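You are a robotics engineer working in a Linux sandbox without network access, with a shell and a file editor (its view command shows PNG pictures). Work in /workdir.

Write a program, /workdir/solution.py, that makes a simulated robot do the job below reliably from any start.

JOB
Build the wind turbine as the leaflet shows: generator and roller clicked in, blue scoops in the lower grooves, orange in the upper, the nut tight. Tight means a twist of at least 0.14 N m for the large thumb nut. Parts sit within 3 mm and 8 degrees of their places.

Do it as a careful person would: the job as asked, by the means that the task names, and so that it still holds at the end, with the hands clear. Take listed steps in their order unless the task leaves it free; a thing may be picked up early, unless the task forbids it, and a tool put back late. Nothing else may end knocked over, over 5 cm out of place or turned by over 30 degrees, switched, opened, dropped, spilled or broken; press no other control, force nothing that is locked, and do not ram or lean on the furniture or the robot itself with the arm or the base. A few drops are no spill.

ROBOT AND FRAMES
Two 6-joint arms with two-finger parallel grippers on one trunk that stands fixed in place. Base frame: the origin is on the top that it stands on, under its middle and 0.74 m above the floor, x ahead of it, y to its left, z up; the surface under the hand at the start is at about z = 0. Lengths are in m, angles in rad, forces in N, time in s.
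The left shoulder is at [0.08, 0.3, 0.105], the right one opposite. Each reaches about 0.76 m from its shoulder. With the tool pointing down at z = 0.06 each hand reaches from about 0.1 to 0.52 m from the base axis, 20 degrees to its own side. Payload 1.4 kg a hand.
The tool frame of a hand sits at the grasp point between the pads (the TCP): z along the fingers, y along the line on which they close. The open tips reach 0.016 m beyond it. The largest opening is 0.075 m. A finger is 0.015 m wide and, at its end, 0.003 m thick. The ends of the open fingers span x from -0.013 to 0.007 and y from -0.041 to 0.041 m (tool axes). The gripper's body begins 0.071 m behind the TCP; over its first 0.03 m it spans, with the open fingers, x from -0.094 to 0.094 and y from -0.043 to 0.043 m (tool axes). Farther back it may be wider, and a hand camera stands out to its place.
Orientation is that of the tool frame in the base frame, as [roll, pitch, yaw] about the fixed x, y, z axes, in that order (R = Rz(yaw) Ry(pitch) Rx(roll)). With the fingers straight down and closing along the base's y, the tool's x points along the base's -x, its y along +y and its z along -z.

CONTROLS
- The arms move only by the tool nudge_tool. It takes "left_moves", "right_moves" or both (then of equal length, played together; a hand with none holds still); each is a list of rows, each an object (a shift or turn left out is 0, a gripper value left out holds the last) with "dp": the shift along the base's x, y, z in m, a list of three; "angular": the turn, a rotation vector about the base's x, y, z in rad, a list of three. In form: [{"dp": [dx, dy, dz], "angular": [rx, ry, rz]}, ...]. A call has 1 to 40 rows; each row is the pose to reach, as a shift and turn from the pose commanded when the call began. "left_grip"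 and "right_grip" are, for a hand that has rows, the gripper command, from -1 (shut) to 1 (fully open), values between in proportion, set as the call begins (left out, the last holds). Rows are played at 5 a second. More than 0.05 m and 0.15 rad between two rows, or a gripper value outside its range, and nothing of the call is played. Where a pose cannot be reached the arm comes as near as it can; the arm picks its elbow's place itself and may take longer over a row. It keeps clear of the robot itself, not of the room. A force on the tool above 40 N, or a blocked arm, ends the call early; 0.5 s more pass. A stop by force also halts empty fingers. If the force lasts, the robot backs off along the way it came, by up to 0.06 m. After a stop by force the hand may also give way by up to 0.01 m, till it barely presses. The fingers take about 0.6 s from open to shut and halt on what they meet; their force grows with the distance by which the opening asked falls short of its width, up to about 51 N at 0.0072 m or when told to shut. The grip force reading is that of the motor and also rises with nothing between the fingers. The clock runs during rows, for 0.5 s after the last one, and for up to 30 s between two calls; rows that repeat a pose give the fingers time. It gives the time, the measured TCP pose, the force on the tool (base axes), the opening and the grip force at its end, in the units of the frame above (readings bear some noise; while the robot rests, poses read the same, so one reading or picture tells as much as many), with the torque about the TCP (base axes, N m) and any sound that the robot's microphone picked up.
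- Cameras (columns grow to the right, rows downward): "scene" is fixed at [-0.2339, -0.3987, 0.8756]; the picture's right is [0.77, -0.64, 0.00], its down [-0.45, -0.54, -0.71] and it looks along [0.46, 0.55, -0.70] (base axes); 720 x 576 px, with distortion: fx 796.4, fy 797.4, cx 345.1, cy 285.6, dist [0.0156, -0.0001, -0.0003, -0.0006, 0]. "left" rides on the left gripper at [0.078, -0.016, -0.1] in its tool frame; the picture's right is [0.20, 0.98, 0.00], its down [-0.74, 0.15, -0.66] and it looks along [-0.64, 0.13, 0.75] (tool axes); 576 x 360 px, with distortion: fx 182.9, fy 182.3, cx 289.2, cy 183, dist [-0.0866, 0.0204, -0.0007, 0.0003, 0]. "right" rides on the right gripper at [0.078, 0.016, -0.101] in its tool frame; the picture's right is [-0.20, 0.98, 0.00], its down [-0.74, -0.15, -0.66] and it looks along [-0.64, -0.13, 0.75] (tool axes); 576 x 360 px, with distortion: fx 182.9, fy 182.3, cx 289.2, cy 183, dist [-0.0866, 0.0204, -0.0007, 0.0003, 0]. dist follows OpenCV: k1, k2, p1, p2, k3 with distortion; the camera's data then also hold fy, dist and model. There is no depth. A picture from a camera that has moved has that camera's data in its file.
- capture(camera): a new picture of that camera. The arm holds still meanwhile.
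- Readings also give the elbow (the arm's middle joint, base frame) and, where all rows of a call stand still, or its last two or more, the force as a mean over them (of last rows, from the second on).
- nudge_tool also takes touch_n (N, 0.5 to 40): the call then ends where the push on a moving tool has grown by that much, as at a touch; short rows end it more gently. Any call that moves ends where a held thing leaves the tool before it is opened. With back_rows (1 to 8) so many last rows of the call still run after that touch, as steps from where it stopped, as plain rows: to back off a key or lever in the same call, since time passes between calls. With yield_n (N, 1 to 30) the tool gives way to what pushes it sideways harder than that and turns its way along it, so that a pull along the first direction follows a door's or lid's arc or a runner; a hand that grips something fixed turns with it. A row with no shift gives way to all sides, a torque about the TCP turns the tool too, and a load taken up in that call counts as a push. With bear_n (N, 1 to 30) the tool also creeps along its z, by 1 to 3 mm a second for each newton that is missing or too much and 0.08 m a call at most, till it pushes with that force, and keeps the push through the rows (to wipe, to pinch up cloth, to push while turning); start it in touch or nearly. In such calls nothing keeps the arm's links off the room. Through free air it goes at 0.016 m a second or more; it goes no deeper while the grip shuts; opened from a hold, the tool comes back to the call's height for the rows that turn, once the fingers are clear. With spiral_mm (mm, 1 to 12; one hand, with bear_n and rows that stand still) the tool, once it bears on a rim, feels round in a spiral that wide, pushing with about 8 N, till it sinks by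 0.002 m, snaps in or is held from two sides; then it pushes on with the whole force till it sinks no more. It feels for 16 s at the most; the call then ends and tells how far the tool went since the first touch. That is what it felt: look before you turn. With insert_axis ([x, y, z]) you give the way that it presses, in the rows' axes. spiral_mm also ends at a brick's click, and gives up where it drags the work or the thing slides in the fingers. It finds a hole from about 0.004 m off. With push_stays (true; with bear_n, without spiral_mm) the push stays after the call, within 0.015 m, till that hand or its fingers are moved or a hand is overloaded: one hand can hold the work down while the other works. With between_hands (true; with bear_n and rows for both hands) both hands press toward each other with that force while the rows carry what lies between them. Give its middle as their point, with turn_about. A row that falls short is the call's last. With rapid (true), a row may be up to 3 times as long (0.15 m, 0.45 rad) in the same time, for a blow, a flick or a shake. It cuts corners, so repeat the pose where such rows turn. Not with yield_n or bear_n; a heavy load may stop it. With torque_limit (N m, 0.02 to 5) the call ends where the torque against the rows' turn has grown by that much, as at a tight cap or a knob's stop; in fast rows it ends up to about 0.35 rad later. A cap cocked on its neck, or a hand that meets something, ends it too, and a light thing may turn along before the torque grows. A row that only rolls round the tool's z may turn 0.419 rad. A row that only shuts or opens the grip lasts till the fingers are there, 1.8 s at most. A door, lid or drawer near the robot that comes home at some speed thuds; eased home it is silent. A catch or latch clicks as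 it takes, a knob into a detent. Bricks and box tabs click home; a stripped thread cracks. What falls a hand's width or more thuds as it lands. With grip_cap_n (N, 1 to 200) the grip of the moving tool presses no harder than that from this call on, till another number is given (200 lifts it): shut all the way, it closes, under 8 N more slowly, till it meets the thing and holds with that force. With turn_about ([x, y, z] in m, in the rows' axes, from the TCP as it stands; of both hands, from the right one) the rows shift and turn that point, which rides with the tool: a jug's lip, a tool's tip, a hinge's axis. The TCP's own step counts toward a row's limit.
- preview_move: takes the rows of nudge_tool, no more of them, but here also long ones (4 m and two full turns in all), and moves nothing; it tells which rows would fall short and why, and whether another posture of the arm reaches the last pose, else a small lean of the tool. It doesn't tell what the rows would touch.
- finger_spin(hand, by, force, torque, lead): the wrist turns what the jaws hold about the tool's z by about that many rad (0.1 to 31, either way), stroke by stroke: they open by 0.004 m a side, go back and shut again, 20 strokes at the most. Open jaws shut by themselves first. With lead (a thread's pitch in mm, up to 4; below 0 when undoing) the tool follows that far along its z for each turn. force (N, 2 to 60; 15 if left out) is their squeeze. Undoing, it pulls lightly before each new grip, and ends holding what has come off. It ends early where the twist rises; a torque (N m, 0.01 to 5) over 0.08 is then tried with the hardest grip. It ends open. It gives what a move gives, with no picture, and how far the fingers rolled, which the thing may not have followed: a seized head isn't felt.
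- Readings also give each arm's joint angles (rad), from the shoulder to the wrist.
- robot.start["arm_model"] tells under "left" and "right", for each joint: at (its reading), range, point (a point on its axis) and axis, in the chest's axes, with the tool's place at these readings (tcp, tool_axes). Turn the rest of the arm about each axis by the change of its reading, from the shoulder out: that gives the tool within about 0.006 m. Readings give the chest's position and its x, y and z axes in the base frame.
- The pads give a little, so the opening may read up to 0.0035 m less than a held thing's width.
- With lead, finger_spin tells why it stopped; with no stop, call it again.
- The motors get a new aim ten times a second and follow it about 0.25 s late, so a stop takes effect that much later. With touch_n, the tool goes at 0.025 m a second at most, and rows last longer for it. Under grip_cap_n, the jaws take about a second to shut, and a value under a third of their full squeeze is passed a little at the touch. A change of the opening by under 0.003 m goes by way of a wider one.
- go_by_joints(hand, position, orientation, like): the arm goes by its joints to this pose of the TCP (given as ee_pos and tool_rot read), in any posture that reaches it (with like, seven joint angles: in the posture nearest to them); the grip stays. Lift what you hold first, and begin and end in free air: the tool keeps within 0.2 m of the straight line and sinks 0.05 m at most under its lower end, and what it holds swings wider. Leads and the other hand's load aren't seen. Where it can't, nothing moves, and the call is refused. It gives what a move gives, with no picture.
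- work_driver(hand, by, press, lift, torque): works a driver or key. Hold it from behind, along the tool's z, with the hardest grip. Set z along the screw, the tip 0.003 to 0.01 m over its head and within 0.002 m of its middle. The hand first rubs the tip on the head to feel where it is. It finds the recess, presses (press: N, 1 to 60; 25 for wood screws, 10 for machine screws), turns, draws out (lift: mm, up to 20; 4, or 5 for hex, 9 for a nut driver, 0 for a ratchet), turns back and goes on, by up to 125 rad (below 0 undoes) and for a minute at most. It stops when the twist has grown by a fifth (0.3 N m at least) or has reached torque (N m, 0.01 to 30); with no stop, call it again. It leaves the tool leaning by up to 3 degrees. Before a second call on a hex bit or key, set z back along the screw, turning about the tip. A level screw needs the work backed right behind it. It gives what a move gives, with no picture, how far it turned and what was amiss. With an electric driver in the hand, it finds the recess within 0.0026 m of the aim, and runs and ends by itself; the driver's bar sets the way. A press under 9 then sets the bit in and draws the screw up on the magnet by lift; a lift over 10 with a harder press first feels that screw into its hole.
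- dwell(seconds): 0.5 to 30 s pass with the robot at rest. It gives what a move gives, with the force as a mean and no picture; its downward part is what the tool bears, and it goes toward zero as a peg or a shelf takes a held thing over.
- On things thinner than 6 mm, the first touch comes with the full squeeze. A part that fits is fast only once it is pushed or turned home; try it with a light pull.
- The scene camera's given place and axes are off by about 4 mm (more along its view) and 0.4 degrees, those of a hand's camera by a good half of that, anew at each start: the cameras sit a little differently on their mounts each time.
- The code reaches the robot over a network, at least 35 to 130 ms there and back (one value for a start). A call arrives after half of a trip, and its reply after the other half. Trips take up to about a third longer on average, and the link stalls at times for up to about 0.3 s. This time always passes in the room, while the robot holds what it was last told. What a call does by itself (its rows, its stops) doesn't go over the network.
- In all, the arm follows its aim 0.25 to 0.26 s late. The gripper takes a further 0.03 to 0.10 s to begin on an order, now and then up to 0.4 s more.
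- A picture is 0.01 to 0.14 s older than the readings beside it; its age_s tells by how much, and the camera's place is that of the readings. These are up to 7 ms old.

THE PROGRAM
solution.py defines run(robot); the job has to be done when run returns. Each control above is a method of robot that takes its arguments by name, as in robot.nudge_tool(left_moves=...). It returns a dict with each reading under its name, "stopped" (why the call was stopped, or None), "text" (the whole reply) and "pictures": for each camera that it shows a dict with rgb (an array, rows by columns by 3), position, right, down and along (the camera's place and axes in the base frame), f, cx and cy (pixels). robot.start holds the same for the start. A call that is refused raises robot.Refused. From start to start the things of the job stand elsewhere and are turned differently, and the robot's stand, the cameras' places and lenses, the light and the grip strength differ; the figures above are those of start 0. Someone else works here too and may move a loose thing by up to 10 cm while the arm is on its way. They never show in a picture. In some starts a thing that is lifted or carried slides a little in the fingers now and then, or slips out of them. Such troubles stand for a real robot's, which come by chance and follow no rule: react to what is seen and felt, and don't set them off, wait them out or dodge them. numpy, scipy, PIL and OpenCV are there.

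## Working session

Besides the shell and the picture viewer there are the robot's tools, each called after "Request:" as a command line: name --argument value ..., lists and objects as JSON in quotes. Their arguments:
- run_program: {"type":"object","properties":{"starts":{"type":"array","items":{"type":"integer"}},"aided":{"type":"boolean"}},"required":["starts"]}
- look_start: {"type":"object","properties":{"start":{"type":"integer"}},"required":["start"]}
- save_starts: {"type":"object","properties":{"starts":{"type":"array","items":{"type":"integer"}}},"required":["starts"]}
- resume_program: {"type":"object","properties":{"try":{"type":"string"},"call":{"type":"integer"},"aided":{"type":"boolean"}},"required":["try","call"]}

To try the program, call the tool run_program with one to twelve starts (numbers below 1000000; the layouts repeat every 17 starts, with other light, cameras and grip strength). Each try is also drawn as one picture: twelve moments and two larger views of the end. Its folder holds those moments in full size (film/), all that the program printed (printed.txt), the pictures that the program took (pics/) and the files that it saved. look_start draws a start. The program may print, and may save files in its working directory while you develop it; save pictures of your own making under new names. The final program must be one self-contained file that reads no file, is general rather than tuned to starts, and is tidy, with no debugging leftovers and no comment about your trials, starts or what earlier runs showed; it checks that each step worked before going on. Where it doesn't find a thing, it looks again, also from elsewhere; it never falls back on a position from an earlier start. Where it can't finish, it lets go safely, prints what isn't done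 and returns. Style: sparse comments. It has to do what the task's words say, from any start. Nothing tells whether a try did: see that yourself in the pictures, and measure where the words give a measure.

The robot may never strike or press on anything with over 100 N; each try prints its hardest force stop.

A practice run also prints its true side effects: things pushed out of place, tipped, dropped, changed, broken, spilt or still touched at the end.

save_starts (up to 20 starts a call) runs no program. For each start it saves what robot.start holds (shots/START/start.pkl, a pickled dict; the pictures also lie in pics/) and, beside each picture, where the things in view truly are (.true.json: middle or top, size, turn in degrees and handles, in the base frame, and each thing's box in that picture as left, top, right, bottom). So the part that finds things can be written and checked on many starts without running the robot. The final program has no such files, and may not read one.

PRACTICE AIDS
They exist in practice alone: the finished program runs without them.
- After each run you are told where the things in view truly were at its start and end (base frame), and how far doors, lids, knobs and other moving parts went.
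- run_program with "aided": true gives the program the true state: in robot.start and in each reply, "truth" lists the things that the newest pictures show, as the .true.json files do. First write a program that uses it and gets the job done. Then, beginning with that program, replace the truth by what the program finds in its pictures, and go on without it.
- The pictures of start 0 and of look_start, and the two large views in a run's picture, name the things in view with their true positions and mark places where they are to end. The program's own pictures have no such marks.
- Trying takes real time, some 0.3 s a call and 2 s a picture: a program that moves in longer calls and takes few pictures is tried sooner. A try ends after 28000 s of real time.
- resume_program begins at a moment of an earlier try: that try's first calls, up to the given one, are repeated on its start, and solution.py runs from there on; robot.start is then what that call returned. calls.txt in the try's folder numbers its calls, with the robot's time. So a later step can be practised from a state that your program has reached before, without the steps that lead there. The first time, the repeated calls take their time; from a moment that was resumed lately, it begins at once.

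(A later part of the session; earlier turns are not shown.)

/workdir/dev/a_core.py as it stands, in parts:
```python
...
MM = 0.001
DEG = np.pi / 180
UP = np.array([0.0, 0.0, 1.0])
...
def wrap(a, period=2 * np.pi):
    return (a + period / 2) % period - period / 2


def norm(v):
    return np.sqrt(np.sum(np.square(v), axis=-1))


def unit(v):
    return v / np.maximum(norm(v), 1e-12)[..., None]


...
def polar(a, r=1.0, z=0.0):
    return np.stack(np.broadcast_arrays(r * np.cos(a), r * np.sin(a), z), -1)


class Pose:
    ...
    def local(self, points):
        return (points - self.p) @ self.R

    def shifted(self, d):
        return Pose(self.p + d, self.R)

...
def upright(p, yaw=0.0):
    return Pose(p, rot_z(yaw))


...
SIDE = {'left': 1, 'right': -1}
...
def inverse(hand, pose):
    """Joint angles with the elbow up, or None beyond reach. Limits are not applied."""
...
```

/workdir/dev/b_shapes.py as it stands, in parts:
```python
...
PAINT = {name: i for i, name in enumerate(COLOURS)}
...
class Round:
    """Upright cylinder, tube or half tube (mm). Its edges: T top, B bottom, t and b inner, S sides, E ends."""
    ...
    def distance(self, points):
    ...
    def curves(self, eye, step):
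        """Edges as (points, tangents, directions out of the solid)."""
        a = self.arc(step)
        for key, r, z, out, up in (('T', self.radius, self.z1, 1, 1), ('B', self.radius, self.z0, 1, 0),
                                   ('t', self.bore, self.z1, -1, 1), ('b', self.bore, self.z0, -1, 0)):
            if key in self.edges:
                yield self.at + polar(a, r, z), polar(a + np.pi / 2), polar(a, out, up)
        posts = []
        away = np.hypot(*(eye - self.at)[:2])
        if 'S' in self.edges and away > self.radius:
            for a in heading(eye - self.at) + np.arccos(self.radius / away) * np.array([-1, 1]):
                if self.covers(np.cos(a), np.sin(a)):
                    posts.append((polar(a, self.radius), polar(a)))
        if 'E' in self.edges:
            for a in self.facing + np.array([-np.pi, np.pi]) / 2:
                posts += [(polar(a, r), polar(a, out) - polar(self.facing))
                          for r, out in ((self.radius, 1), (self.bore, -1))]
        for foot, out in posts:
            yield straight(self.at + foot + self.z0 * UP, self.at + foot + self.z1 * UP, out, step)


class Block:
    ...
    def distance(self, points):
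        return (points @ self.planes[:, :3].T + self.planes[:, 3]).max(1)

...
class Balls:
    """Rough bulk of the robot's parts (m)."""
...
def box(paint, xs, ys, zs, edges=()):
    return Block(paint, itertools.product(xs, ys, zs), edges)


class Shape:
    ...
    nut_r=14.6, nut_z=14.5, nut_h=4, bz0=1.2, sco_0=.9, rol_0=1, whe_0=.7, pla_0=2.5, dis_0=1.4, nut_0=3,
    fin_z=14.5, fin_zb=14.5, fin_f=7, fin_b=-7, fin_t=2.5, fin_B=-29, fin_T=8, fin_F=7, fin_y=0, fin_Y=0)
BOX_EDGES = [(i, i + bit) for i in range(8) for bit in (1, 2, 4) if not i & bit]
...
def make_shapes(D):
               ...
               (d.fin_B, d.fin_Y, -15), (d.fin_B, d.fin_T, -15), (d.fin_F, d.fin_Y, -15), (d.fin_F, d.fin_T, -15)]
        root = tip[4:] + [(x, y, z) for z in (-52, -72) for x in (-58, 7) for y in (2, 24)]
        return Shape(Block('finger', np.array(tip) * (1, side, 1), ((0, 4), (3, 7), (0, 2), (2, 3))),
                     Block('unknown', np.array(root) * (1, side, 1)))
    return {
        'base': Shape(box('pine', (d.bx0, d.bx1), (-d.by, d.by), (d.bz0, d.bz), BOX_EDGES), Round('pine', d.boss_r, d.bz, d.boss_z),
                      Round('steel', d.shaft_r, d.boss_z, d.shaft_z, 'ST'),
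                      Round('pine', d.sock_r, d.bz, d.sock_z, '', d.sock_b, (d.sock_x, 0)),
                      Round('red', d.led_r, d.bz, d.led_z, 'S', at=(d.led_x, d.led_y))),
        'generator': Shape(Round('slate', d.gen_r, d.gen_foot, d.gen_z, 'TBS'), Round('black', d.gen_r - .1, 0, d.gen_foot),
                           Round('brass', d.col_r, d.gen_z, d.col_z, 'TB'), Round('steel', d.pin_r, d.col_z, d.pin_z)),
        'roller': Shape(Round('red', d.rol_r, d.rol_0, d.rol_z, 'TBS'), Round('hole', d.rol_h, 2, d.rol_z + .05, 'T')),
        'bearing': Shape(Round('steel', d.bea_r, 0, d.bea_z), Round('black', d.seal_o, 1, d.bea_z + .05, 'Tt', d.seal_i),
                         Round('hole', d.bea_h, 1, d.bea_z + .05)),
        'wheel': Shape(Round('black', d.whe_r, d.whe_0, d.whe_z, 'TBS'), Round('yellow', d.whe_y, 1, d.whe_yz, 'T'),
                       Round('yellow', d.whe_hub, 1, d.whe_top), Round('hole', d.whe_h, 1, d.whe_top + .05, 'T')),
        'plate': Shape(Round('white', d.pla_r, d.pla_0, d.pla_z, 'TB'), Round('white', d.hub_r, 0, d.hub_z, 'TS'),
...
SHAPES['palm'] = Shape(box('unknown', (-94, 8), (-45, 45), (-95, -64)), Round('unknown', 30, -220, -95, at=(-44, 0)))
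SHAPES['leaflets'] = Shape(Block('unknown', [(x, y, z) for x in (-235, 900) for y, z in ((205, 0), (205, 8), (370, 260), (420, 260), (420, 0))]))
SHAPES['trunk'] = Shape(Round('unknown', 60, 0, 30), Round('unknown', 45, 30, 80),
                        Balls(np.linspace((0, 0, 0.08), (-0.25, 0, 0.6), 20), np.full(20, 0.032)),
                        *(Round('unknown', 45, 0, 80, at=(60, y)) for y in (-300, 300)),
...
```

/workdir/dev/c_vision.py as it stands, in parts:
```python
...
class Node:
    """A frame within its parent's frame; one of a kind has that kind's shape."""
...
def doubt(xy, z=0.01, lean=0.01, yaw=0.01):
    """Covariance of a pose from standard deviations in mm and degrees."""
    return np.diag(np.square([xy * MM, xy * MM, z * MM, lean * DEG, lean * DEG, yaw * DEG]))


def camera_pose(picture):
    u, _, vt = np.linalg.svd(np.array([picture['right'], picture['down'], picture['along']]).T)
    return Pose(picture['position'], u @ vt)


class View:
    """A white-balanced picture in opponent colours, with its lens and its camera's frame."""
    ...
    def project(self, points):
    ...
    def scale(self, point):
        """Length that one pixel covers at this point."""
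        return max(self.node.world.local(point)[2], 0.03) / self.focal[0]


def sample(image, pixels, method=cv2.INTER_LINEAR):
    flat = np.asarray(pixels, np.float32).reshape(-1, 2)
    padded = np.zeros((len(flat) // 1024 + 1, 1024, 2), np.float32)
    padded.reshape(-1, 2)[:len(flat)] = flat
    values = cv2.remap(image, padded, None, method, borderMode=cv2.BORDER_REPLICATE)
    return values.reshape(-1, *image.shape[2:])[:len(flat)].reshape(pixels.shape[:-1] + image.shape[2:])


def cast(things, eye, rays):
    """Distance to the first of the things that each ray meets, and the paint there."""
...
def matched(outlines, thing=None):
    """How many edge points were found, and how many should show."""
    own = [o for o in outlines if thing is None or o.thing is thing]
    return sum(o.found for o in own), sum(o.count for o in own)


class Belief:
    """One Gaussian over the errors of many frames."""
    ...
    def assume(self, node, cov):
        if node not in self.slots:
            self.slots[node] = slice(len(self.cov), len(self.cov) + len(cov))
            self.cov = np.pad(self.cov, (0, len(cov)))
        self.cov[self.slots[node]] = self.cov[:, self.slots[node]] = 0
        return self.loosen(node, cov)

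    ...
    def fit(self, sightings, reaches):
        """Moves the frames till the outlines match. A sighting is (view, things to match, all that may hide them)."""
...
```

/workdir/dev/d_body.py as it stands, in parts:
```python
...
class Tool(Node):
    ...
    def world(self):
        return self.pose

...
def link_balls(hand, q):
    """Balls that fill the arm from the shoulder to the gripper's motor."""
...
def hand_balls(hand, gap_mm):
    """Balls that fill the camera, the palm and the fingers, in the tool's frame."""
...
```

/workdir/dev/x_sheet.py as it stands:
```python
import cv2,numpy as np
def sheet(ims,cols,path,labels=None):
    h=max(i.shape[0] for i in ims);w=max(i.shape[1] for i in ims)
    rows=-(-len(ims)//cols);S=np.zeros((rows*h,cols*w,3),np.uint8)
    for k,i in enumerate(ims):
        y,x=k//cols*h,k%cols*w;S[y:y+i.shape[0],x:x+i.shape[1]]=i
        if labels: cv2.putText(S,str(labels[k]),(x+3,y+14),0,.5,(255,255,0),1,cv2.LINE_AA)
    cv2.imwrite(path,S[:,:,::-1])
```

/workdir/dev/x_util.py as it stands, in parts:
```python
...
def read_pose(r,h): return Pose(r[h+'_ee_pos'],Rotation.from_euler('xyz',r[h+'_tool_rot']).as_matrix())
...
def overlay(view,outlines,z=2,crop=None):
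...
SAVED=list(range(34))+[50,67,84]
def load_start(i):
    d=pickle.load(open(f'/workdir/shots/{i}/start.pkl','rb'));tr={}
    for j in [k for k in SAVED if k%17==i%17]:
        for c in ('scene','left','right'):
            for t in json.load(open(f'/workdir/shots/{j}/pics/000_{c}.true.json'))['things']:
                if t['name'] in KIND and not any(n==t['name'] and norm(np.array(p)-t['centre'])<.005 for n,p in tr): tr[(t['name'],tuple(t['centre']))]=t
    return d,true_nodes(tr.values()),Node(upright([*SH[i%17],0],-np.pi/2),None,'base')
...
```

View /workdir/tmp/a.png

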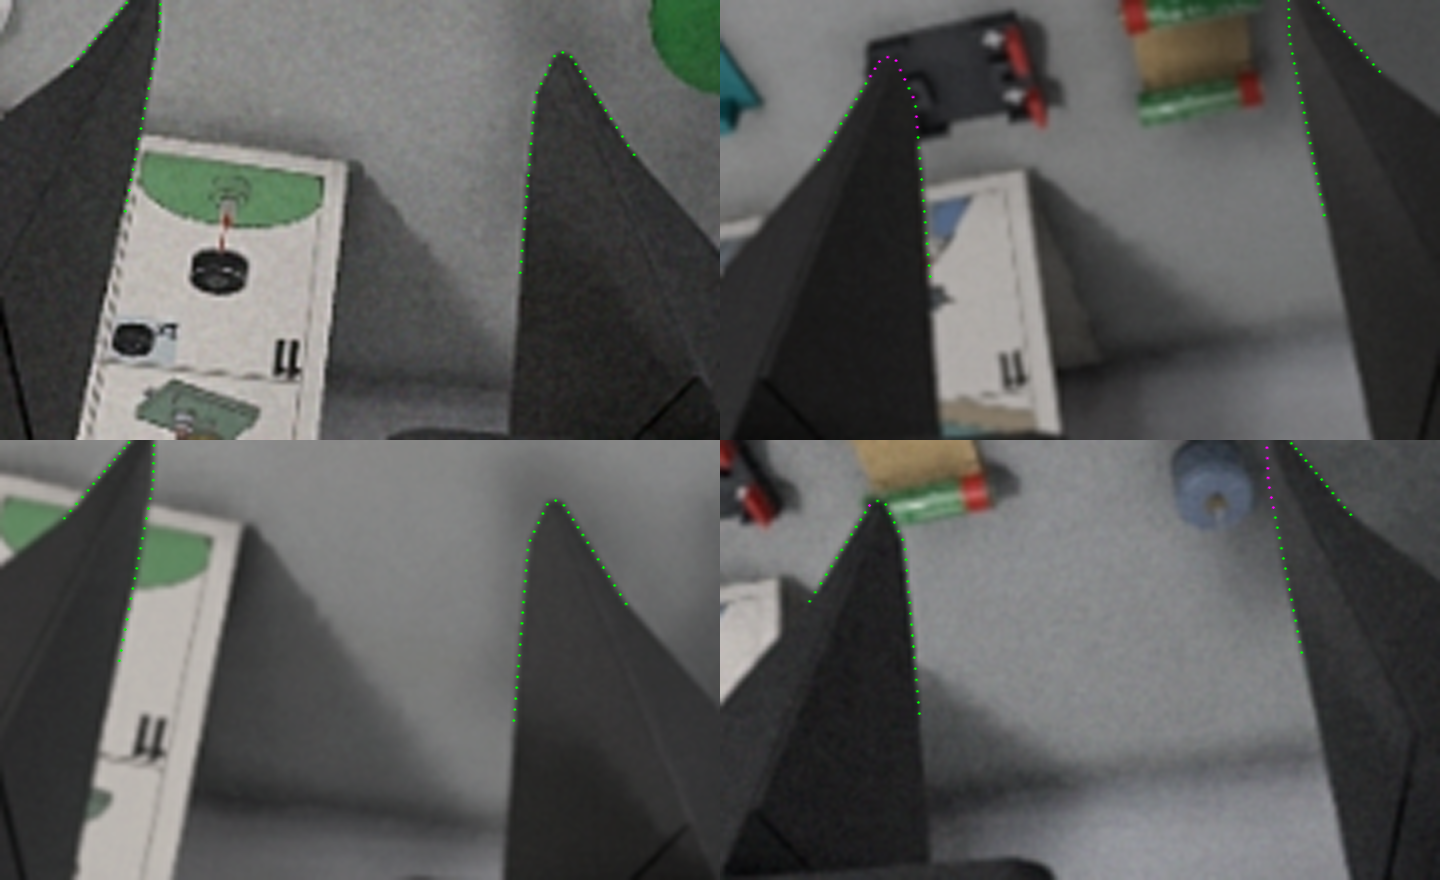

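```bash
cd /workdir; python3 - <<'E'
s=open('dev/b_shapes.py').read()
s=s.replace("fin_z=14.5, fin_zb=14.5, fin_f=7, fin_b=-7, fin_t=2.5, fin_B=-29, fin_T=8, fin_F=7, fin_y=0, fin_Y=0","fin_z=14.0, fin_zb=14.4, fin_f=7, fin_b=-4.8, fin_t=2.3, fin_B=-29.5, fin_T=7.45, fin_F=7.2, fin_y=-0.25, fin_Y=0.25")
s=s.replace("(-235, 900)","(-245, 900)").replace("Balls(np.linspace((0, 0, 0.08), (-0.25, 0, 0.6), 20), np.full(20, 0.032)),","Balls(np.linspace((0, 0, 0.08), (-0.16, 0, 0.54), 20), np.full(20, 0.03)),\n                        Balls(np.array([(-0.16, 0, 0.6), (-0.115, 0, 0.68)]), np.array([0.04, 0.06])),")
s=s.replace("Round('unknown', 60, 0, 30), Round('unknown', 45, 30, 80)","Round('unknown', 53, 0, 30), Round('unknown', 42, 30, 60)")
open('dev/b_shapes.py','w').write(s)
E
cat > dev/e_find.py <<'E'
from d_body import *


# ----------------------------------------------------------- finding parts

SCOOPS = ('blue', 'orange')
HUES = {'pine': (163, 210, 0.2), 'green': (135, 170, 0.35), 'blue': (230, 280, 0.33), 'orange': (41, 64, 0.45),
        'yellow': (64, 95, 0.45), 'red': (10, 42, 0.45), 'slate': (205, 295, 0.08)}
# Per kind: the paint that gives it away, and the height and radius (mm) of that patch.
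PATCHES = {'base': ('pine', 13, 55), 'disc': ('green', 3, 50), 'plate': ('white', 4, 50), 'wheel': ('yellow', 9, 24),
           'blue': ('blue', 26, 14), 'orange': ('orange', 26, 14), 'generator': ('slate', 13, 15),
           'nut': ('black', 8, 16), 'roller': ('red', 6, 7), 'bearing': ('black', 7, 10)}
CELL = 0.002


def paint_map(view, paint):
    """How much each pixel looks like the paint; against the table, it stands out by about 1."""
    light, a, b = cv2.split(cv2.GaussianBlur(view.image, (0, 0), 0.7))
    light = np.maximum(light, 0) + 6
    saturation = np.hypot(a, b) / light
    if paint not in HUES:
        return np.log(light * (1 + saturation)) / -0.7 if paint == 'black' else np.log(light) / 0.22 - 4 * saturation
    low, high, least = HUES[paint]
    hue = np.degrees(np.arctan2(b, a)) % 360
    return np.clip(np.minimum(hue - low, high - hue) / 4 + 0.5, 0, 1) * np.clip(saturation / least - 0.5, 0, 1)


def table_grid(low, high, z):
    x, y = np.meshgrid(np.arange(low[0], high[0], CELL), np.arange(low[1], high[1], CELL), indexing='ij')
    return np.stack([x, y, np.full_like(x, z)], -1)


def in_sight(view, scene, points):
    flat = points.reshape(-1, 3)
    sight = flat - view.node.world.p
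    free = cast(scene, view.node.world.p, unit(sight))[0] > norm(sight)
    return (free & view.inside(view.project(flat))).reshape(points.shape[:-1])


def blob_peaks(view, paints, kind, scene, low, high):
    """Places between two corners where a patch like the kind's shows, the likeliest first."""
    _, z, radius = PATCHES[kind]
    grid = table_grid(low, high, z * MM)
    pixels = view.project(grid)
    coarse = grid[1::3, 1::3]
    eye = view.node.world.p
    bare = np.isinf(cast(scene, eye, unit(coarse.reshape(-1, 3) - eye))[0]).reshape(coarse.shape[:2])
    valid = cv2.resize(bare.astype(np.float32), grid.shape[1::-1]) * view.inside(pixels)
    values = sample(paints, pixels) * valid
    rim = radius * MM / CELL
    steps = np.arange(-int(1.2 * rim + 5), int(1.2 * rim + 5) + 1)
    away = np.hypot(*np.meshgrid(steps, steps))
    means = []
    for kernel in (away <= rim, (away > rim + 2) & (away <= steps[-1])):
        kernel = np.float32(kernel / kernel.sum())
        share = cv2.filter2D(valid, -1, kernel)
        means.append(np.where(share > 0.3, cv2.filter2D(values, -1, kernel) / np.maximum(share, 0.3), np.nan))
    score = cv2.GaussianBlur(np.nan_to_num(means[0] - means[1]), (0, 0), 1)
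    peaks = (score > 0.15) & (score >= cv2.dilate(score, np.ones((2 * int(rim) + 1,) * 2)))
    return grid[peaks][np.argsort(-score[peaks])] * (1, 1, 0)


def silhouette(view, paints, thing, scene):
    """The paint map's values on the thing and on the table close around it."""
    middle = thing.world(thing.shape.middle)
    reach = (thing.shape.size + 3 * MM) / view.scale(middle)
    steps = np.linspace(-reach, reach, 36)
    pixels = view.project(middle) + np.stack(np.meshgrid(steps, steps), -1).reshape(-1, 2)
    eye, rays = view.node.world.p, view.rays(pixels)
    (own, paint), other = cast([thing], eye, rays), cast(scene, eye, rays)[0]
    values, inside = sample(paints, pixels), view.inside(pixels)
    patch = paint == PAINT[PATCHES[thing.kind][0]]
    shown = patch & inside & (own < other)
    return values[shown], values[inside & np.isinf(own) & np.isinf(other)], shown.sum() / max(patch.sum(), 1)


def likeness(view, paints, thing, scene):
    """Fits the thing to the view; gives how well it matches there, from 0 to 1."""
    belief = Belief().assume(thing, doubt(8, yaw=25))
    first = float(np.clip(6 * MM / view.scale(thing.world.p), 4, 9))
    found, count = matched(belief.fit([(view, [thing], scene + [thing])], (first, 3, 2)))
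    on, around, shown = silhouette(view, paints, thing, scene)
    if shown < 0.45 or count < 8 or len(around) < 10:
        return 0.0
    contrast = np.clip(on - np.median(around), 0, 1).mean()
    return found / count * min(1.0, contrast / (0.45 if thing.kind == 'bearing' else 0.85))


def groove_yaw(view, plate, scene):
    """The turn of a plate at which its grooves lie on the darkest lines."""
    arc = np.linspace(0.1, np.pi - 0.1, 14)
    lines = GROOVE.p + polar(arc, np.array([[17.0], [14.3], [19.7]]) * MM, GROOVE_DEPTH)
    yaws = np.arange(0, 360, 2) * DEG
    points = np.array([upright(plate.world.p, yaw)(lines) for yaw in yaws])
    light = sample(view.image, view.project(points))[..., 0]
    darker = np.clip(light[:, 1:].min(1) - light[:, 0], -10, 30) * in_sight(view, scene, points[:, 0] + 2 * MM * UP)
    return yaws[darker.sum(1).reshape(3, -1).sum(0).argmax()]


def find(view, kind, scene, low, high, count=1):
    """Things of a kind that stand on the table between two corners and are not yet in the scene."""
    paints, found = paint_map(view, PATCHES[kind][0]), []
    for place in blob_peaks(view, paints, kind, scene, low, high)[:count + 5]:
        if kind in SCOOPS:
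            tries = [Node(upright(place - polar(yaw, 0.008), yaw), None, kind) for yaw in np.arange(0, 360, 30) * DEG]
        else:
            tries = [Node(upright(place, 0), None, kind)]
        for thing in tries:
            thing.likeness = likeness(view, paints, thing, scene)
            thing.cover = thing.likeness * np.sum(silhouette(view, paints, thing, scene)[0] - 0.5)
        best = max(tries, key=lambda thing: thing.cover)
        if kind == 'plate':
            best.state = upright(best.state.p, groove_yaw(view, best, scene + [best]))
            best.likeness = likeness(view, paints, best, scene)
        found.append(best)
    return sorted(found, key=lambda thing: -thing.likeness)
E
cat >> dev/b_shapes.py <<'E'
GROOVE = upright((0.030, 0, 0.003), np.pi / 2)
GROOVE_DEPTH = 0.0045
E
cat > tmp/t15.py <<'E'
import sys;sys.path.insert(0,'dev')
from x_util import *
from e_find import *
KIT={'disc':1,'blue':3,'orange':3,'plate':2,'wheel':1,'generator':1,'nut':1,'roller':1,'bearing':1}
def robot_nodes(d):
    sc=[Node(Pose(),None,'trunk')]
    for h in SIDE:
        n=Node(Pose());P=read_pose(d,h);n.shape=Shape(Balls(*link_balls(h,inverse(h,P))));sc.append(n)
        n=Node(P);c,r=hand_balls(h,75);n.shape=Shape(Balls(c,r+.008));sc.append(n)
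    return sc
if __name__=='__main__':
  R={k:[] for k in KIT};F={k:[] for k in KIT};t0=time.time()
  for i in SAVED[int(sys.argv[1])::2]:
    d,things,base=load_start(i);pic=d['pictures']['scene'];v=View(pic,Node(camera_pose(pic)))
    sc=[base,Node(Pose(),base,'leaflets')]+robot_nodes(d)
    Belief().assume(v.node,doubt(4,4,.4,.4)).fit([(v,things,sc+things)],(12,5,2))
    for k,n in KIT.items():
        f=find(v,k,sc,(-.03,base.world.p[1]-.33),(.7,base.world.p[1]+.48),n);tr=[t for t in things if t.kind==k];used=[]
        for t in tr:
            shown=silhouette(v,v.image[...,0],t,sc+[x for x in things if x is not t])[2]
            m=[x for x in f if norm(x.world.p-t.world.p)<.025]
            used+=m
            if shown>.6: R[k].append((round(m[0].likeness,2) if m else 0,i,round(float(norm(m[0].world.p-t.world.p))*1000,1) if m else -1,round(wrap(m[0].world.yaw-t.world.yaw,2*np.pi/(3 if k=='plate' else 1))/DEG) if m and k in('plate','blue','orange') else 0))
        F[k]+=[(round(x.likeness,2),i,*x.world.p[:2].round(2).tolist()) for x in f if x not in used]
        sc=sc+tr
  print(time.time()-t0)
  J=lambda l:' '.join('('+','.join(f'{float(x):g}' for x in t)+')' for t in l)
  for k in KIT: print(k,len(R[k]),'low',J(sorted(R[k])[:5]),'| far',J(sorted(R[k],key=lambda r:-r[2]-abs(r[3])/4)[:3]),'| false',J(sorted(F[k])[::-1][:3]))
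E
export OMP_NUM_THREADS=1 OPENBLAS_NUM_THREADS=1; python3 tmp/t15.py 0 > tmp/o0 & python3 tmp/t15.py 1 > tmp/o1; wait; cat tmp/o0 tmp/o1
```

```text
69.53222060203552
disc 10 low (0.89,26,0.8,0) (0.94,8,0.6,0) (0.95,0,0.3,0) (0.96,28,0.4,0) (0.97,10,0.6,0) | far (0.99,14,0.8,0) (0.89,26,0.8,0) (0.94,8,0.6,0) | false (0,24,0.23,0.47)
blue 53 low (0,0,-1,0) (0,8,-1,0) (0,12,-1,0) (0,12,-1,0) (0,14,-1,0) | far (0.67,26,13.3,0) (0.57,18,11.2,-1) (0.5,30,11.4,0) | false (0.95,26,0.4,0.14) (0.61,50,0.45,0.34) (0.6,84,0.45,0.35)
orange 50 low (0,0,-1,0) (0,2,-1,0) (0,14,-1,0) (0,14,-1,0) (0,18,-1,0) | far (0.01,4,9.1,-122) (0,32,16.8,-16) (0.77,10,1.5,-55) | false (0.62,18,0.42,-0.09) (0.58,84,0.29,0.24) (0.57,12,0.47,0.03)
plate 35 low (0,12,-1,0) (0,18,-1,0) (0,20,-1,0) (0,24,-1,0) (0,28,-1,0) | far (0.77,84,0.7,46) (0.95,14,0.7,-3) (0.9,30,0.4,-2) | false (0.19,28,0.45,0.15) (0.16,24,0.49,-0.03) (0.12,28,0.51,0.3)
wheel 18 low (0.88,16,0.3,0) (0.88,50,0.3,0) (0.88,84,0.7,0) (0.95,2,0.5,0) (0.96,26,0.3,0) | far (0.88,84,0.7,0) (1,6,0.6,0) (0.95,2,0.5,0) | false 
generator 16 low (0.92,84,0.6,0) (0.96,10,0.4,0) (0.96,18,0.9,0) (0.96,24,0.7,0) (0.96,28,0.3,0) | far (0.96,18,0.9,0) (0.97,50,0.9,0) (1,4,0.8,0) | false (0.43,84,0.36,0.32) (0.38,8,0.17,0.09) (0.34,18,0.19,-0.06)
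nut 18 low (0.97,14,0.6,0) (1,0,0.3,0) (1,2,0.7,0) (1,4,0.4,0) (1,8,0.5,0) | far (1,2,0.7,0) (1,10,0.7,0) (1,30,0.7,0) | false (0.72,2,0.18,0.19) (0.68,2,0.31,0.13) (0.66,24,0.4,-0.11)
roller 17 low (0.56,2,0.5,0) (0.59,84,0.6,0) (0.6,6,0.4,0) (0.62,50,0.5,0) (0.63,10,0.2,0) | far (1,0,0.8,0) (0.67,24,0.7,0) (0.59,84,0.6,0) | false 
bearing 17 low (0,0,-1,0) (0,22,-1,0) (0.79,50,0.8,0) (0.8,84,1.3,0) (1,2,0.5,0) | far (0.8,84,1.3,0) (0.79,50,0.8,0) (1,18,0.7,0) | false (0.75,50,0.32,0.78) (0.73,28,0.29,0.16) (0.62,28,0.34,0.08)
66.54990744590759
disc 9 low (0.89,17,0.3,0) (0.92,11,0.3,0) (0.93,3,0.5,0) (0.96,21,0.6,0) (0.97,9,0.8,0) | far (0.97,9,0.8,0) (0.96,21,0.6,0) (0.98,27,0.6,0) | false (0,67,0.2,0.68) (0,25,0.26,0.61)
blue 51 low (0,9,-1,0) (0,11,-1,0) (0,11,-1,0) (0,19,-1,0) (0,21,-1,0) | far (0.54,3,18.2,-177) (0.44,17,13.7,0) (0.98,21,0.9,-19) | false (0.76,9,0.41,0.13) (0.62,9,0.35,-0.19) (0.61,67,0.46,0.34)
orange 48 low (0,9,-1,0) (0,17,-1,0) (0,17,-1,0) (0,19,-1,0) (0,19,-1,0) | far (0.61,11,17.9,1) (0.45,19,13.8,0) (0.57,67,13.3,-1) | false (0.79,11,0.41,0.26) (0.63,67,0.29,0.36) (0.6,33,0.29,0.24)
plate 34 low (0,11,-1,0) (0,27,-1,0) (0,29,-1,0) (0,67,-1,0) (0.59,3,0.3,0) | far (0.78,33,0.8,39) (0.91,1,0.6,-2) (0.66,23,0.8,-1) | false (0.34,67,0.43,0.81) (0.3,7,0.34,-0.15) (0.26,7,0.24,-0.2)
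wheel 17 low (0.83,15,0.4,0) (0.93,9,0.8,0) (0.95,67,0.3,0) (0.98,11,0.4,0) (0.98,13,0.4,0) | far (0.93,9,0.8,0) (1,33,0.7,0) (1,21,0.6,0) | false 
generator 15 low (0.89,7,0,0) (0.9,27,0.8,0) (0.93,9,0.8,0) (0.93,11,0.2,0) (0.95,33,0.8,0) | far (0.93,9,0.8,0) (0.98,25,0.8,0) (0.9,27,0.8,0) | false (0.55,3,0.09,0.12) (0.54,31,0.08,-0.02) (0.4,23,0.24,0.27)
nut 15 low (1,1,0.4,0) (1,3,0.4,0) (1,7,0.3,0) (1,11,0.2,0) (1,13,0.6,0) | far (1,13,0.6,0) (1,21,0.6,0) (1,25,0.6,0) | false (0.68,13,0.12,-0.07) (0.62,15,0.52,0.09) (0.61,15,0.17,0.31)
roller 18 low (0.44,1,0.5,0) (0.5,9,0.6,0) (0.55,33,0.6,0) (0.6,3,0.2,0) (0.62,17,1.1,0) | far (0.62,17,1.1,0) (0.63,15,0.9,0) (0.63,11,0.8,0) | false 
bearing 15 low (0,5,-1,0) (0,23,-1,0) (0.87,33,1.3,0) (1,1,0.6,0) (1,7,0.4,0) | far (0.87,33,1.3,0) (1,25,0.8,0) (1,15,0.7,0) | false (0.82,3,0.25,-0.06) (0.56,67,0.36,0.33) (0.56,33,0.28,0.33)
```

```bash
cd /workdir; python3 - <<'E'
s=open('dev/b_shapes.py').read()
s=s.replace("            if key in self.edges:\n","            if key in self.edges and r > step / 2:\n")
open('dev/b_shapes.py','w').write(s)
s=open('dev/e_find.py').read()
a=s.index('# Per kind');b=s.index('CELL =')
s=s[:a]+'''# Per kind: the paint that gives it away, that patch's height, and a radius within and one beyond it (mm).
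PATCHES = {'base': ('pine', 13, 40, 100), 'disc': ('green', 3, 45, 60), 'plate': ('white', 3, 47, 57),
           'wheel': ('yellow', 9, 19, 31), 'blue': ('blue', 26, 6, 44), 'orange': ('orange', 26, 6, 44),
           'generator': ('slate', 13, 10, 31), 'nut': ('black', 8, 11, 26), 'roller': ('red', 6, 4, 16),
           'bearing': ('black', 8, 7.5, 13)}
'''+s[b:]
a=s.index('def blob_peaks');b=s.index('def groove_yaw')
s=s[:a]+'''def bare(view, scene, grid):
    """Where on a grid nothing known covers the picture."""
    coarse, eye = grid[1::3, 1::3], view.node.world.p
    empty = np.isinf(cast(scene, eye, unit(coarse.reshape(-1, 3) - eye))[0]).reshape(coarse.shape[:2])
    return (cv2.resize(np.float32(empty), grid.shape[1::-1]) > 0.6) & view.inside(view.project(grid))


def patch_places(view, paints, kind, scene, low, high):
    """Places between two corners where a patch like the kind's shows, the likeliest first."""
    _, z, within, beyond = PATCHES[kind]
    grid = table_grid(np.subtract(low, beyond * MM), np.add(high, beyond * MM), z * MM)
    values = np.where(bare(view, scene, grid), sample(paints, view.project(grid)), np.float32('nan'))
    score = np.zeros_like(values)
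    for way in polar(np.arange(20) * np.pi / 10, MM / CELL)[:, :2]:
        inner, outer = (np.roll(values, np.round(r * way).astype(int), (0, 1)) for r in (within, beyond))
        score += np.nan_to_num(np.clip(inner - outer, -0.6, 0.6)) / 12
    score = cv2.GaussianBlur(score, (0, 0), 1) * np.all((grid[..., :2] >= low) & (grid[..., :2] <= high), axis=-1)
    while score.max() > 0.2:
        place = grid[np.unravel_index(score.argmax(), score.shape)]
        score[norm(grid - place) < max(0.6 * beyond, 12) * MM] = 0
        yield place * (1, 1, 0)


def stencil(view, thing, margin):
    """A grid of pixels round the thing, with the thing's depth and its softened patch on it."""
    middle = thing.world(thing.shape.middle)
    reach = (thing.shape.size + margin) / view.scale(middle)
    steps = np.linspace(-reach, reach, 48)
    pixels = view.project(middle) + np.stack(np.meshgrid(steps, steps), -1)
    depth, paint = (x.reshape(48, 48) for x in cast([thing], view.node.world.p, view.rays(pixels)))
    patch = np.float32(paint == PAINT[PATCHES[thing.kind][0]]) + 0.5 * (thing.kind == 'bearing') * (paint == PAINT['hole'])
    return pixels, depth, cv2.GaussianBlur(np.float32(patch), (0, 0), max(24 / reach, 0.5))


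def slide_into_place(view, paints, thing):
    """Shifts the thing on the table to where its patch matches best; gives the match."""
    pixels, _, patch = stencil(view, thing, 20 * MM)
    template = np.float32(1.15 * patch - cv2.GaussianBlur(patch, (0, 0), 2))
    match = cv2.filter2D(sample(paints, pixels) - 0.5, -1, template, borderType=cv2.BORDER_REPLICATE)[12:37, 12:37]
    row, column = np.unravel_index(match.argmax(), match.shape)
    middle, eye = thing.world(thing.shape.middle), view.node.world.p
    ray = view.rays(view.project(middle) + pixels[row + 12, column + 12] - pixels[24, 24])[0]
    thing.state = thing.state.shifted(eye + ray * (middle - eye)[2] / ray[2] - middle)
    return match.max()


def likeness(view, paints, thing, scene):
    """How well the thing's patch shows where it should, from 0 to 1; None if it is mostly hidden."""
    pixels, depth, patch = stencil(view, thing, 2 * MM)
    other = cast(scene, view.node.world.p, view.rays(pixels))[0].reshape(depth.shape)
    near = cv2.dilate(np.uint8(np.isfinite(depth)), np.ones((7, 7))) > 0
    shown = near & view.inside(pixels) & (depth <= other)
    if patch[shown].sum() < 0.45 * patch.sum() or patch[shown].std() < 0.1:
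        return None
    (own, shared), (_, seen) = np.cov(patch[shown], sample(paints, pixels)[shown])
    return np.clip(shared / own / 0.7, 0, 1) * max(shared, 0) / np.sqrt(own * seen + 1e-12)


'''+s[b:]
a=s.index('def find(')
s=s[:a]+'''def candidates(view, kind, scene, low, high):
    """Things of a kind that may stand on the table between two corners, each with how well it matches."""
    paints = paint_map(view, PATCHES[kind][0])
    for place in itertools.islice(patch_places(view, paints, kind, scene, low, high), 6):
        tries = [Node(upright(place, -np.pi / 2), None, kind)]
        if kind in SCOOPS:
            tries = [Node(upright(place - polar(yaw, 0.008), yaw), None, kind) for yaw in np.arange(0, 360, 20) * DEG]
            tries = sorted(tries, key=lambda thing: -slide_into_place(view, paints, thing))[:3]
        for thing in tries:
            sighting = [(view, [thing], scene + [thing])]
            Belief().assume(thing, doubt(6, yaw=15)).fit(sighting, (np.clip(5 * MM / view.scale(place), 3, 9),))
            if kind == 'plate':
                thing.state = upright(thing.state.p, groove_yaw(view, thing, scene + [thing]))
            found, count = matched(Belief().assume(thing, doubt(6, yaw=15)).fit(sighting, (3, 2)))
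            yield found / max(count, 10) * (likeness(view, paints, thing, scene) or 0), thing


def find(view, kind, scene, low, high, count=1):
    found = []
    for score, thing in sorted(candidates(view, kind, scene, low, high), key=lambda pair: -pair[0]):
        if all(norm(thing.world.p - other.world.p) > 0.028 for _, other in found):
            found.append((score, thing))
            thing.likeness = score
    return [t for _, t in found]
'''
open('dev/e_find.py','w').write(s)
E
export OMP_NUM_THREADS=1 OPENBLAS_NUM_THREADS=1; python3 tmp/t15.py 0 > tmp/o0 & python3 tmp/t15.py 1 > tmp/o1; wait; cat tmp/o0 tmp/o1
```

```text
Traceback (most recent call last):
  File "/workdir/tmp/t15.py", line 20, in <module>
    shown=silhouette(v,v.image[...,0],t,sc+[x for x in things if x is not t])[2]
          ^^^^^^^^^^
NameError: name 'silhouette' is not defined
Traceback (most recent call last):
  File "/workdir/tmp/t15.py", line 20, in <module>
    shown=silhouette(v,v.image[...,0],t,sc+[x for x in things if x is not t])[2]
          ^^^^^^^^^^
NameError: name 'silhouette' is not defined
```

```bash
cd /workdir; sed -i 's/shown=silhouette(v,v.image\[...,0\],t,sc+\[x for x in things if x is not t\])\[2\]/shown=likeness(v,v.image[...,0].copy(),t,sc+[x for x in things if x is not t]) is not None/' tmp/t15.py
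export OMP_NUM_THREADS=1 OPENBLAS_NUM_THREADS=1; python3 tmp/t15.py 0 > tmp/o0 & python3 tmp/t15.py 1 > tmp/o1; wait; cat tmp/o0 tmp/o1
```

```text
57.66097164154053
disc 11 low (0.86,26,0.9,0) (0.89,8,0.6,0) (0.92,0,0.2,0) (0.93,28,0.4,0) (0.94,32,0.3,0) | far (0.86,26,0.9,0) (0.96,14,0.8,0) (0.89,8,0.6,0) | false 
blue 53 low (0,8,-1,0) (0.51,4,0.3,-5) (0.51,26,5.2,-105) (0.67,4,0.4,-4) (0.69,4,0.7,-1) | far (0.51,26,5.2,-105) (0.95,14,0.5,13) (0.93,28,1,-10) | false (0.74,26,0.4,0.14) (0.48,84,0.46,0.34) (0.48,50,0.46,0.34)
orange 50 low (0,50,-1,0) (0,84,-1,0) (0.55,4,0.9,6) (0.61,2,0.6,11) (0.7,30,0.8,3) | far (0.88,28,0.8,-34) (0.84,32,0.3,22) (0.91,30,0.6,19) | false (0.46,0,0.22,0.08) (0.45,50,0.28,0.24) (0.17,16,0.32,0.4)
plate 36 low (0,4,-1,0) (0.47,24,0.3,1) (0.51,12,0.5,0) (0.57,84,0.5,41) (0.65,4,0.4,0) | far (0.57,84,0.5,41) (0.79,14,0.7,-2) (0.72,30,0.4,-2) | false (0.08,84,0.3,0.15) (0.08,8,0.48,0.3) (0.07,84,0.24,0.54)
wheel 18 low (0.78,16,0.4,0) (0.8,50,0.6,0) (0.8,84,0.7,0) (0.87,2,0.5,0) (0.88,24,0.1,0) | far (0.8,84,0.7,0) (0.94,6,0.6,0) (0.8,50,0.6,0) | false 
generator 16 low (0.82,10,0.2,0) (0.88,4,0.7,0) (0.88,22,0.3,0) (0.89,2,0.6,0) (0.89,8,0.2,0) | far (0.94,18,0.9,0) (0.93,50,0.8,0) (0.88,4,0.7,0) | false (0.17,22,0.28,-0.13) (0.15,30,0.31,0.28) (0.1,12,0.39,-0.03)
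nut 18 low (0.79,12,0.3,0) (0.83,14,0.6,0) (0.84,32,0.5,0) (0.86,20,0.4,0) (0.88,2,0.7,0) | far (0.88,2,0.7,0) (0.95,10,0.7,0) (0.95,30,0.7,0) | false (0.57,2,0.18,0.19) (0.54,32,0.26,0.26) (0.49,18,0.19,-0.05)
roller 17 low (0.79,30,0.5,0) (0.9,6,0.4,0) (0.91,24,0.7,0) (0.94,4,0.5,0) (0.95,12,0.4,0) | far (0.97,84,0.8,0) (0.96,0,0.7,0) (0.95,20,0.7,0) | false 
bearing 17 low (0.26,22,0.6,0) (0.41,0,0.1,0) (0.43,84,0.8,0) (0.47,50,0.6,0) (0.65,20,0.2,0) | far (0.43,84,0.8,0) (0.9,18,0.7,0) (0.72,10,0.6,0) | false (0.64,26,0.3,-0.01) (0.63,8,0.22,0.26) (0.47,50,0.32,0.22)
51.437809228897095
disc 9 low (0.85,17,0.2,0) (0.9,11,0.2,0) (0.92,21,0.6,0) (0.93,3,0.4,0) (0.93,15,0.1,0) | far (0.98,9,0.7,0) (0.92,21,0.6,0) (0.95,27,0.6,0) | false 
blue 51 low (0,25,-1,0) (0.81,5,0.3,-2) (0.81,19,0.6,-1) (0.82,23,1.6,0) (0.84,1,1.2,-9) | far (0.96,21,1,-17) (0.86,1,0.7,-15) (0.89,11,1.1,12) | false (0.46,33,0.46,0.34) (0.45,19,0.26,0.13) (0.42,19,0.23,0.35)
orange 48 low (0,11,-1,0) (0,33,-1,0) (0,67,-1,0) (0.79,15,0.3,10) (0.8,1,0.7,15) | far (0.96,19,0.8,40) (0.87,23,1,22) (0.82,13,0.5,21) | false (0.45,9,0.3,-0.29) (0.42,19,0.38,0.03) (0.15,3,0.39,-0.07)
plate 34 low (0.58,29,0.2,0) (0.62,23,0.8,-1) (0.64,33,0.8,39) (0.65,19,0.5,0) (0.65,21,0.2,-1) | far (0.64,33,0.8,39) (0.76,1,0.6,-2) (0.62,23,0.8,-1) | false (0.13,9,0.4,-0.24) (0.12,15,0.69,0.64) (0.1,33,0.3,0.15)
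wheel 17 low (0.8,15,0.4,0) (0.82,9,0.4,0) (0.87,11,0.3,0) (0.89,67,0.4,0) (0.9,7,0.3,0) | far (0.91,21,0.6,0) (0.91,25,0.6,0) (0.9,33,0.6,0) | false 
generator 15 low (0.07,29,10.4,0) (0.83,7,0.1,0) (0.83,27,0.6,0) (0.88,9,0.7,0) (0.88,23,0.4,0) | far (0.07,29,10.4,0) (0.93,33,0.9,0) (0.93,1,0.8,0) | false (0.35,5,0.28,-0.13) (0.16,7,0.14,-0.2) (0.14,27,0.3,-0.08)
nut 16 low (0.71,21,2.9,0) (0.82,3,0.4,0) (0.82,15,0.4,0) (0.86,31,0.4,0) (0.91,17,0.3,0) | far (0.71,21,2.9,0) (0.92,23,0.9,0) (0.93,25,0.6,0) | false (0.53,17,0.37,-0.1) (0.47,13,0.12,-0.07) (0.46,17,0.4,-0.06)
roller 18 low (0.71,1,0.5,0) (0.73,13,0.2,0) (0.9,9,0.7,0) (0.91,31,0.2,0) (0.91,33,0.8,0) | far (0.97,17,1.2,0) (0.95,15,1,0) (0.91,33,0.8,0) | false 
bearing 15 low (0.13,5,5.5,0) (0.44,33,1,0) (0.48,23,0.3,0) (0.65,25,0.8,0) (0.7,27,0.5,0) | far (0.13,5,5.5,0) (0.44,33,1,0) (0.65,25,0.8,0) | false (0.64,25,0.21,0.26) (0.48,1,0.34,0.08) (0.46,25,0.34,0.13)
```

```bash
cd /workdir; cat > tmp/t16.py <<'E'
import sys;sys.path.insert(0,'dev');sys.path.insert(0,'tmp')
from t15 import *
ims=[];lab=[]
for i,k,p in [(22,'bearing',0),(0,'bearing',0),(84,'bearing',0),(5,'bearing',0),(23,'bearing',0),(26,'bearing',(.3,-.01)),(8,'bearing',(.22,.26)),(50,'bearing',(.32,.22)),(25,'bearing',(.21,.26)),(1,'bearing',(.34,.08)),(29,'generator',0),(21,'nut',0),(4,'plate',0),(8,'blue',(.42,.14)),(50,'orange',(.29,.36)),(2,'nut',(.18,.19)),(32,'nut',(.26,.26)),(11,'orange',(.41,.26))]:
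    d,things,base=load_start(i);pic=d['pictures']['scene'];v=View(pic,Node(camera_pose(pic)))
    P=np.r_[p,0] if p else [t for t in things if t.kind==k][0].world.p
    c=v.project(P);ims.append(overlay(v,[],3,(c[0]-36,c[1]-40,c[0]+36,c[1]+32)));lab.append(f'{i} {k} {"F" if p else ""}')
sheet(ims,6,'tmp/a.png',lab)
E
python3 tmp/t16.py
```

```text
(no output)
```

View /workdir/tmp/a.png

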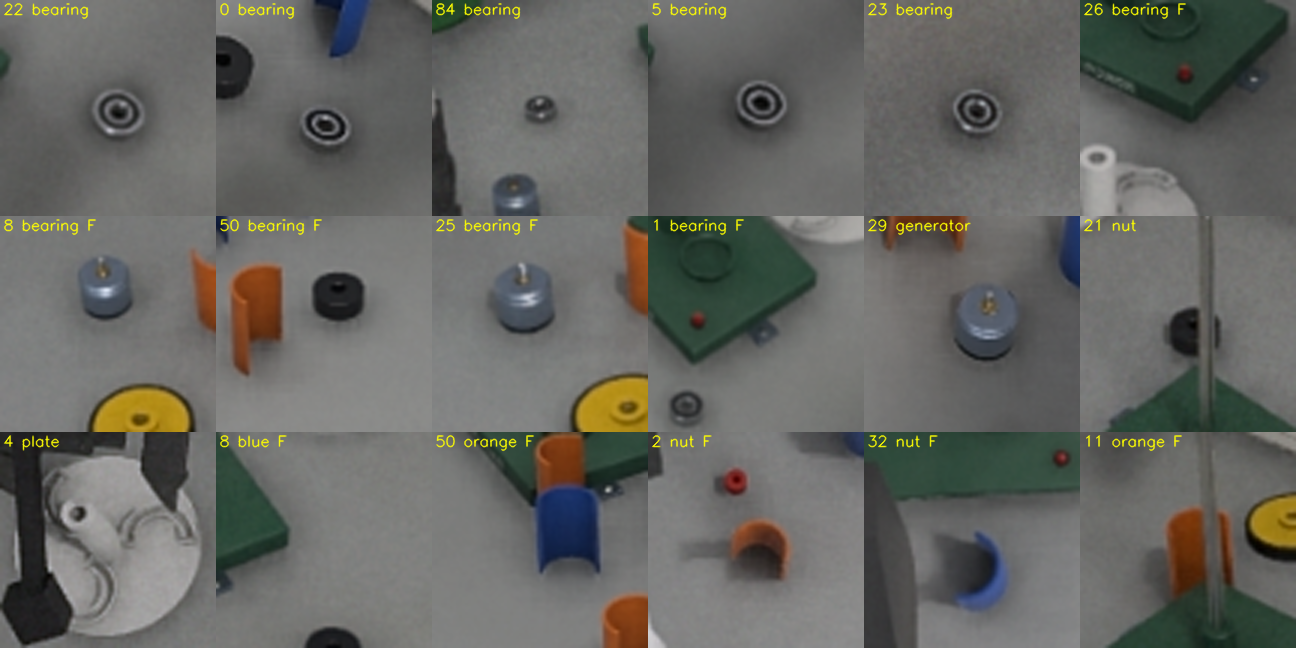

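```bash
cd /workdir; python3 - <<'E'
s=open('dev/b_shapes.py').read()
s=s.replace("Round('red', d.led_r, d.bz, d.led_z, 'S', at=(d.led_x, d.led_y))),","Round('red', d.led_r, d.bz, d.led_z, 'S', at=(d.led_x, d.led_y)), box('unknown', (-73, 103), (-11, 11), (0, 3))),")
open('dev/b_shapes.py','w').write(s)
s=open('dev/e_find.py').read()
s=s.replace("CELL = 0.002","CELL = 0.0015").replace("grid[1::3, 1::3]","grid[2::4, 2::4]").replace("'bearing': ('black', 8, 7.5, 13)","'bearing': ('black', 8, 7.5, 11)")
s=s.replace("while score.max() > 0.2:","while score.max() > 0.12:")
s=s.replace("""    match = cv2.filter2D(sample(paints, pixels) - 0.5, -1, template, borderType=cv2.BORDER_REPLICATE)[12:37, 12:37]
""","""    values = sample(paints, pixels)
    values -= np.percentile(values, 30) + 0.5
    match = cv2.filter2D(np.clip(values, -1, 1), -1, template, borderType=cv2.BORDER_REPLICATE)[12:37, 12:37]
""")
s=s.replace("""    shown = near & view.inside(pixels) & (depth <= other)
    if patch[shown].sum() < 0.45 * patch.sum() or""","""    if thing.kind == 'bearing':
        heights = view.node.world.p[2] + depth * view.rays(pixels)[:, 2].reshape(depth.shape)
        near = heights > thing.world.p[2] + thing.shape.height - MM
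    shown = near & view.inside(pixels) & (depth <= other)
    least = 0.75 if PATCHES[thing.kind][0] == 'black' else 0.45
    if patch[shown].sum() <= least * patch.sum() or""")
a=s.index('def candidates(')
s=s[:a]+'''def overlaps(thing, scene):
    body = thing.shape.solids[0]
    foot = thing.world(polar(body.arc(4 * MM), body.radius, 2.8 * MM)) if isinstance(body, Round) else thing.world.p[None]
    return any(solid.distance(other.world.local(foot)).min() < -MM for other in scene for solid in other.shape.solids[:1])


def match_at(view, paints, kind, place, scene):
    """The best match (score, thing) for a thing of this kind that stands near a place."""
    tries = [Node(upright(place, -np.pi / 2), None, kind)]
    if kind in SCOOPS:
        tries = [Node(upright(place - polar(yaw, 0.008), yaw), None, kind) for yaw in np.arange(0, 360, 20) * DEG]
    matches = []
    for thing in sorted(tries, key=lambda thing: -slide_into_place(view, paints, thing))[:3]:
        sighting = [(view, [thing], scene + [thing])]
        Belief().assume(thing, doubt(6, yaw=15)).fit(sighting, (np.clip(5 * MM / view.scale(place), 3, 9),))
        if kind == 'plate':
            thing.state = upright(thing.state.p, groove_yaw(view, thing, scene + [thing]))
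        found, count = matched(Belief().assume(thing, doubt(6, yaw=15)).fit(sighting, (3, 2)))
        alike = 0 if overlaps(thing, scene) else likeness(view, paints, thing, scene) or 0
        matches.append((alike * found / max(count, 10), thing))
    return max(matches, key=lambda match: match[0])


def find(view, kind, scene, low, high):
    """The best match (score, thing) for a thing that stands between two corners and is not yet in the scene."""
    paints, best = paint_map(view, PATCHES[kind][0]), (0.0, None)
    for place in itertools.islice(patch_places(view, paints, kind, scene, low, high), 8):
        best = max(best, match_at(view, paints, kind, place, scene), key=lambda match: match[0])
        if best[0] > 0.85:
            break
    return best
'''
open('dev/e_find.py','w').write(s)
s=open('tmp/t15.py').read()
s=s.replace("f=find(v,k,sc,(-.03,base.world.p[1]-.33),(.7,base.world.p[1]+.48),n);","""f=[]
        for j in range(n+1):
            sco,x=find(v,k,sc+f,(-.03,base.world.p[1]-.33),(.7,base.world.p[1]+.48))
            if x: x.likeness=sco;f.append(x)
        """)
open('tmp/t15.py','w').write(s)
E
export OMP_NUM_THREADS=1 OPENBLAS_NUM_THREADS=1; python3 tmp/t15.py 0 > tmp/o0 & python3 tmp/t15.py 1 > tmp/o1; wait; cat tmp/o0 tmp/o1 | sed 's/| far.*| false/| false/'
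```

```text
134.66550731658936
disc 11 low (0.86,26,0.9,0) (0.89,8,0.6,0) (0.93,0,0.3,0) (0.94,28,0.4,0) (0.94,32,0.3,0) | false 
blue 53 low (0,4,-1,0) (0,6,-1,0) (0,6,-1,0) (0,8,-1,0) (0,20,-1,0) | false 
orange 50 low (0,2,-1,0) (0,20,-1,0) (0,50,-1,0) (0,84,-1,0) (0.56,4,0.9,5) | false 
plate 36 low (0,4,-1,0) (0,6,-1,0) (0,8,-1,0) (0.47,24,0.3,1) (0.51,12,0.5,0) | false (0.12,0,0.45,0.08) (0.11,14,0.42,0.05) (0.1,84,0.3,0.15)
wheel 18 low (0.78,50,0.7,0) (0.79,16,0.4,0) (0.79,84,1,0) (0.89,2,0.5,0) (0.89,24,0.1,0) | false 
generator 16 low (0.82,10,0.2,0) (0.88,4,0.6,0) (0.89,2,0.5,0) (0.9,22,0.4,0) (0.91,8,0.2,0) | false (0.59,50,0.29,0.35) (0.41,6,0.22,0.15) (0.28,10,0.31,-0.07)
nut 18 low (0.79,12,0.3,0) (0.83,14,0.6,0) (0.84,32,0.5,0) (0.86,20,0.5,0) (0.88,2,0.7,0) | false (0.4,20,0.38,-0.25) (0.39,2,0.18,0.19) (0.35,4,0.17,0.05)
roller 17 low (0.79,30,0.5,0) (0.9,6,0.4,0) (0.91,24,0.7,0) (0.91,84,0.8,0) (0.94,4,0.5,0) | false 
bearing 16 low (0.47,84,0.3,0) (0.57,22,0.6,0) (0.58,32,0.5,0) (0.6,4,0.4,0) (0.6,20,0.2,0) | false (0.27,12,0.29,0.68) (0.15,8,0.54,0.24) (0.14,84,0.42,0.16)
128.04937839508057
disc 9 low (0.86,17,0.2,0) (0.9,11,0.2,0) (0.92,3,0.5,0) (0.92,21,0.6,0) (0.93,15,0.1,0) | false 
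blue 51 low (0,21,-1,0) (0,23,-1,0) (0,23,-1,0) (0,25,-1,0) (0.81,5,0.3,-2) | false 
orange 48 low (0,1,-1,0) (0,3,-1,0) (0,13,-1,0) (0,15,-1,0) (0,33,-1,0) | false 
plate 34 low (0,7,-1,0) (0,23,-1,0) (0.07,13,21.8,-51) (0.31,19,0.4,-49) (0.45,11,0.5,43) | false (0.15,15,0.68,0.69) (0.12,7,0.34,-0.14) (0.1,67,-0.02,0.53)
wheel 17 low (0.82,9,0.4,0) (0.83,15,0.4,0) (0.85,33,1.2,0) (0.87,11,0.3,0) (0.87,67,0.5,0) | false 
generator 15 low (0.83,7,0.1,0) (0.83,27,0.6,0) (0.88,9,0.7,0) (0.88,23,0.5,0) (0.91,5,0.2,0) | false (0.63,9,0.43,0.16) (0.41,19,0.26,0.12) (0.4,5,0.28,-0.13)
nut 13 low (0.82,15,0.4,0) (0.86,31,0.4,0) (0.91,17,0.3,0) (0.91,29,0.3,0) (0.92,7,0.3,0) | false (0.35,15,0.26,0.26) (0.27,67,0.29,0.32) (0.23,9,0.04,-0.15)
roller 18 low (0.71,1,0.4,0) (0.73,13,0.2,0) (0.91,9,0.7,0) (0.91,31,0.2,0) (0.91,33,0.6,0) | false 
bearing 15 low (0,27,-1,0) (0.03,5,5.3,0) (0.56,33,0.9,0) (0.58,25,0.8,0) (0.65,23,0.3,0) | false (0.25,33,0.42,0.16) (0.24,29,0.24,0.68) (0.23,67,0.29,0.31)
```

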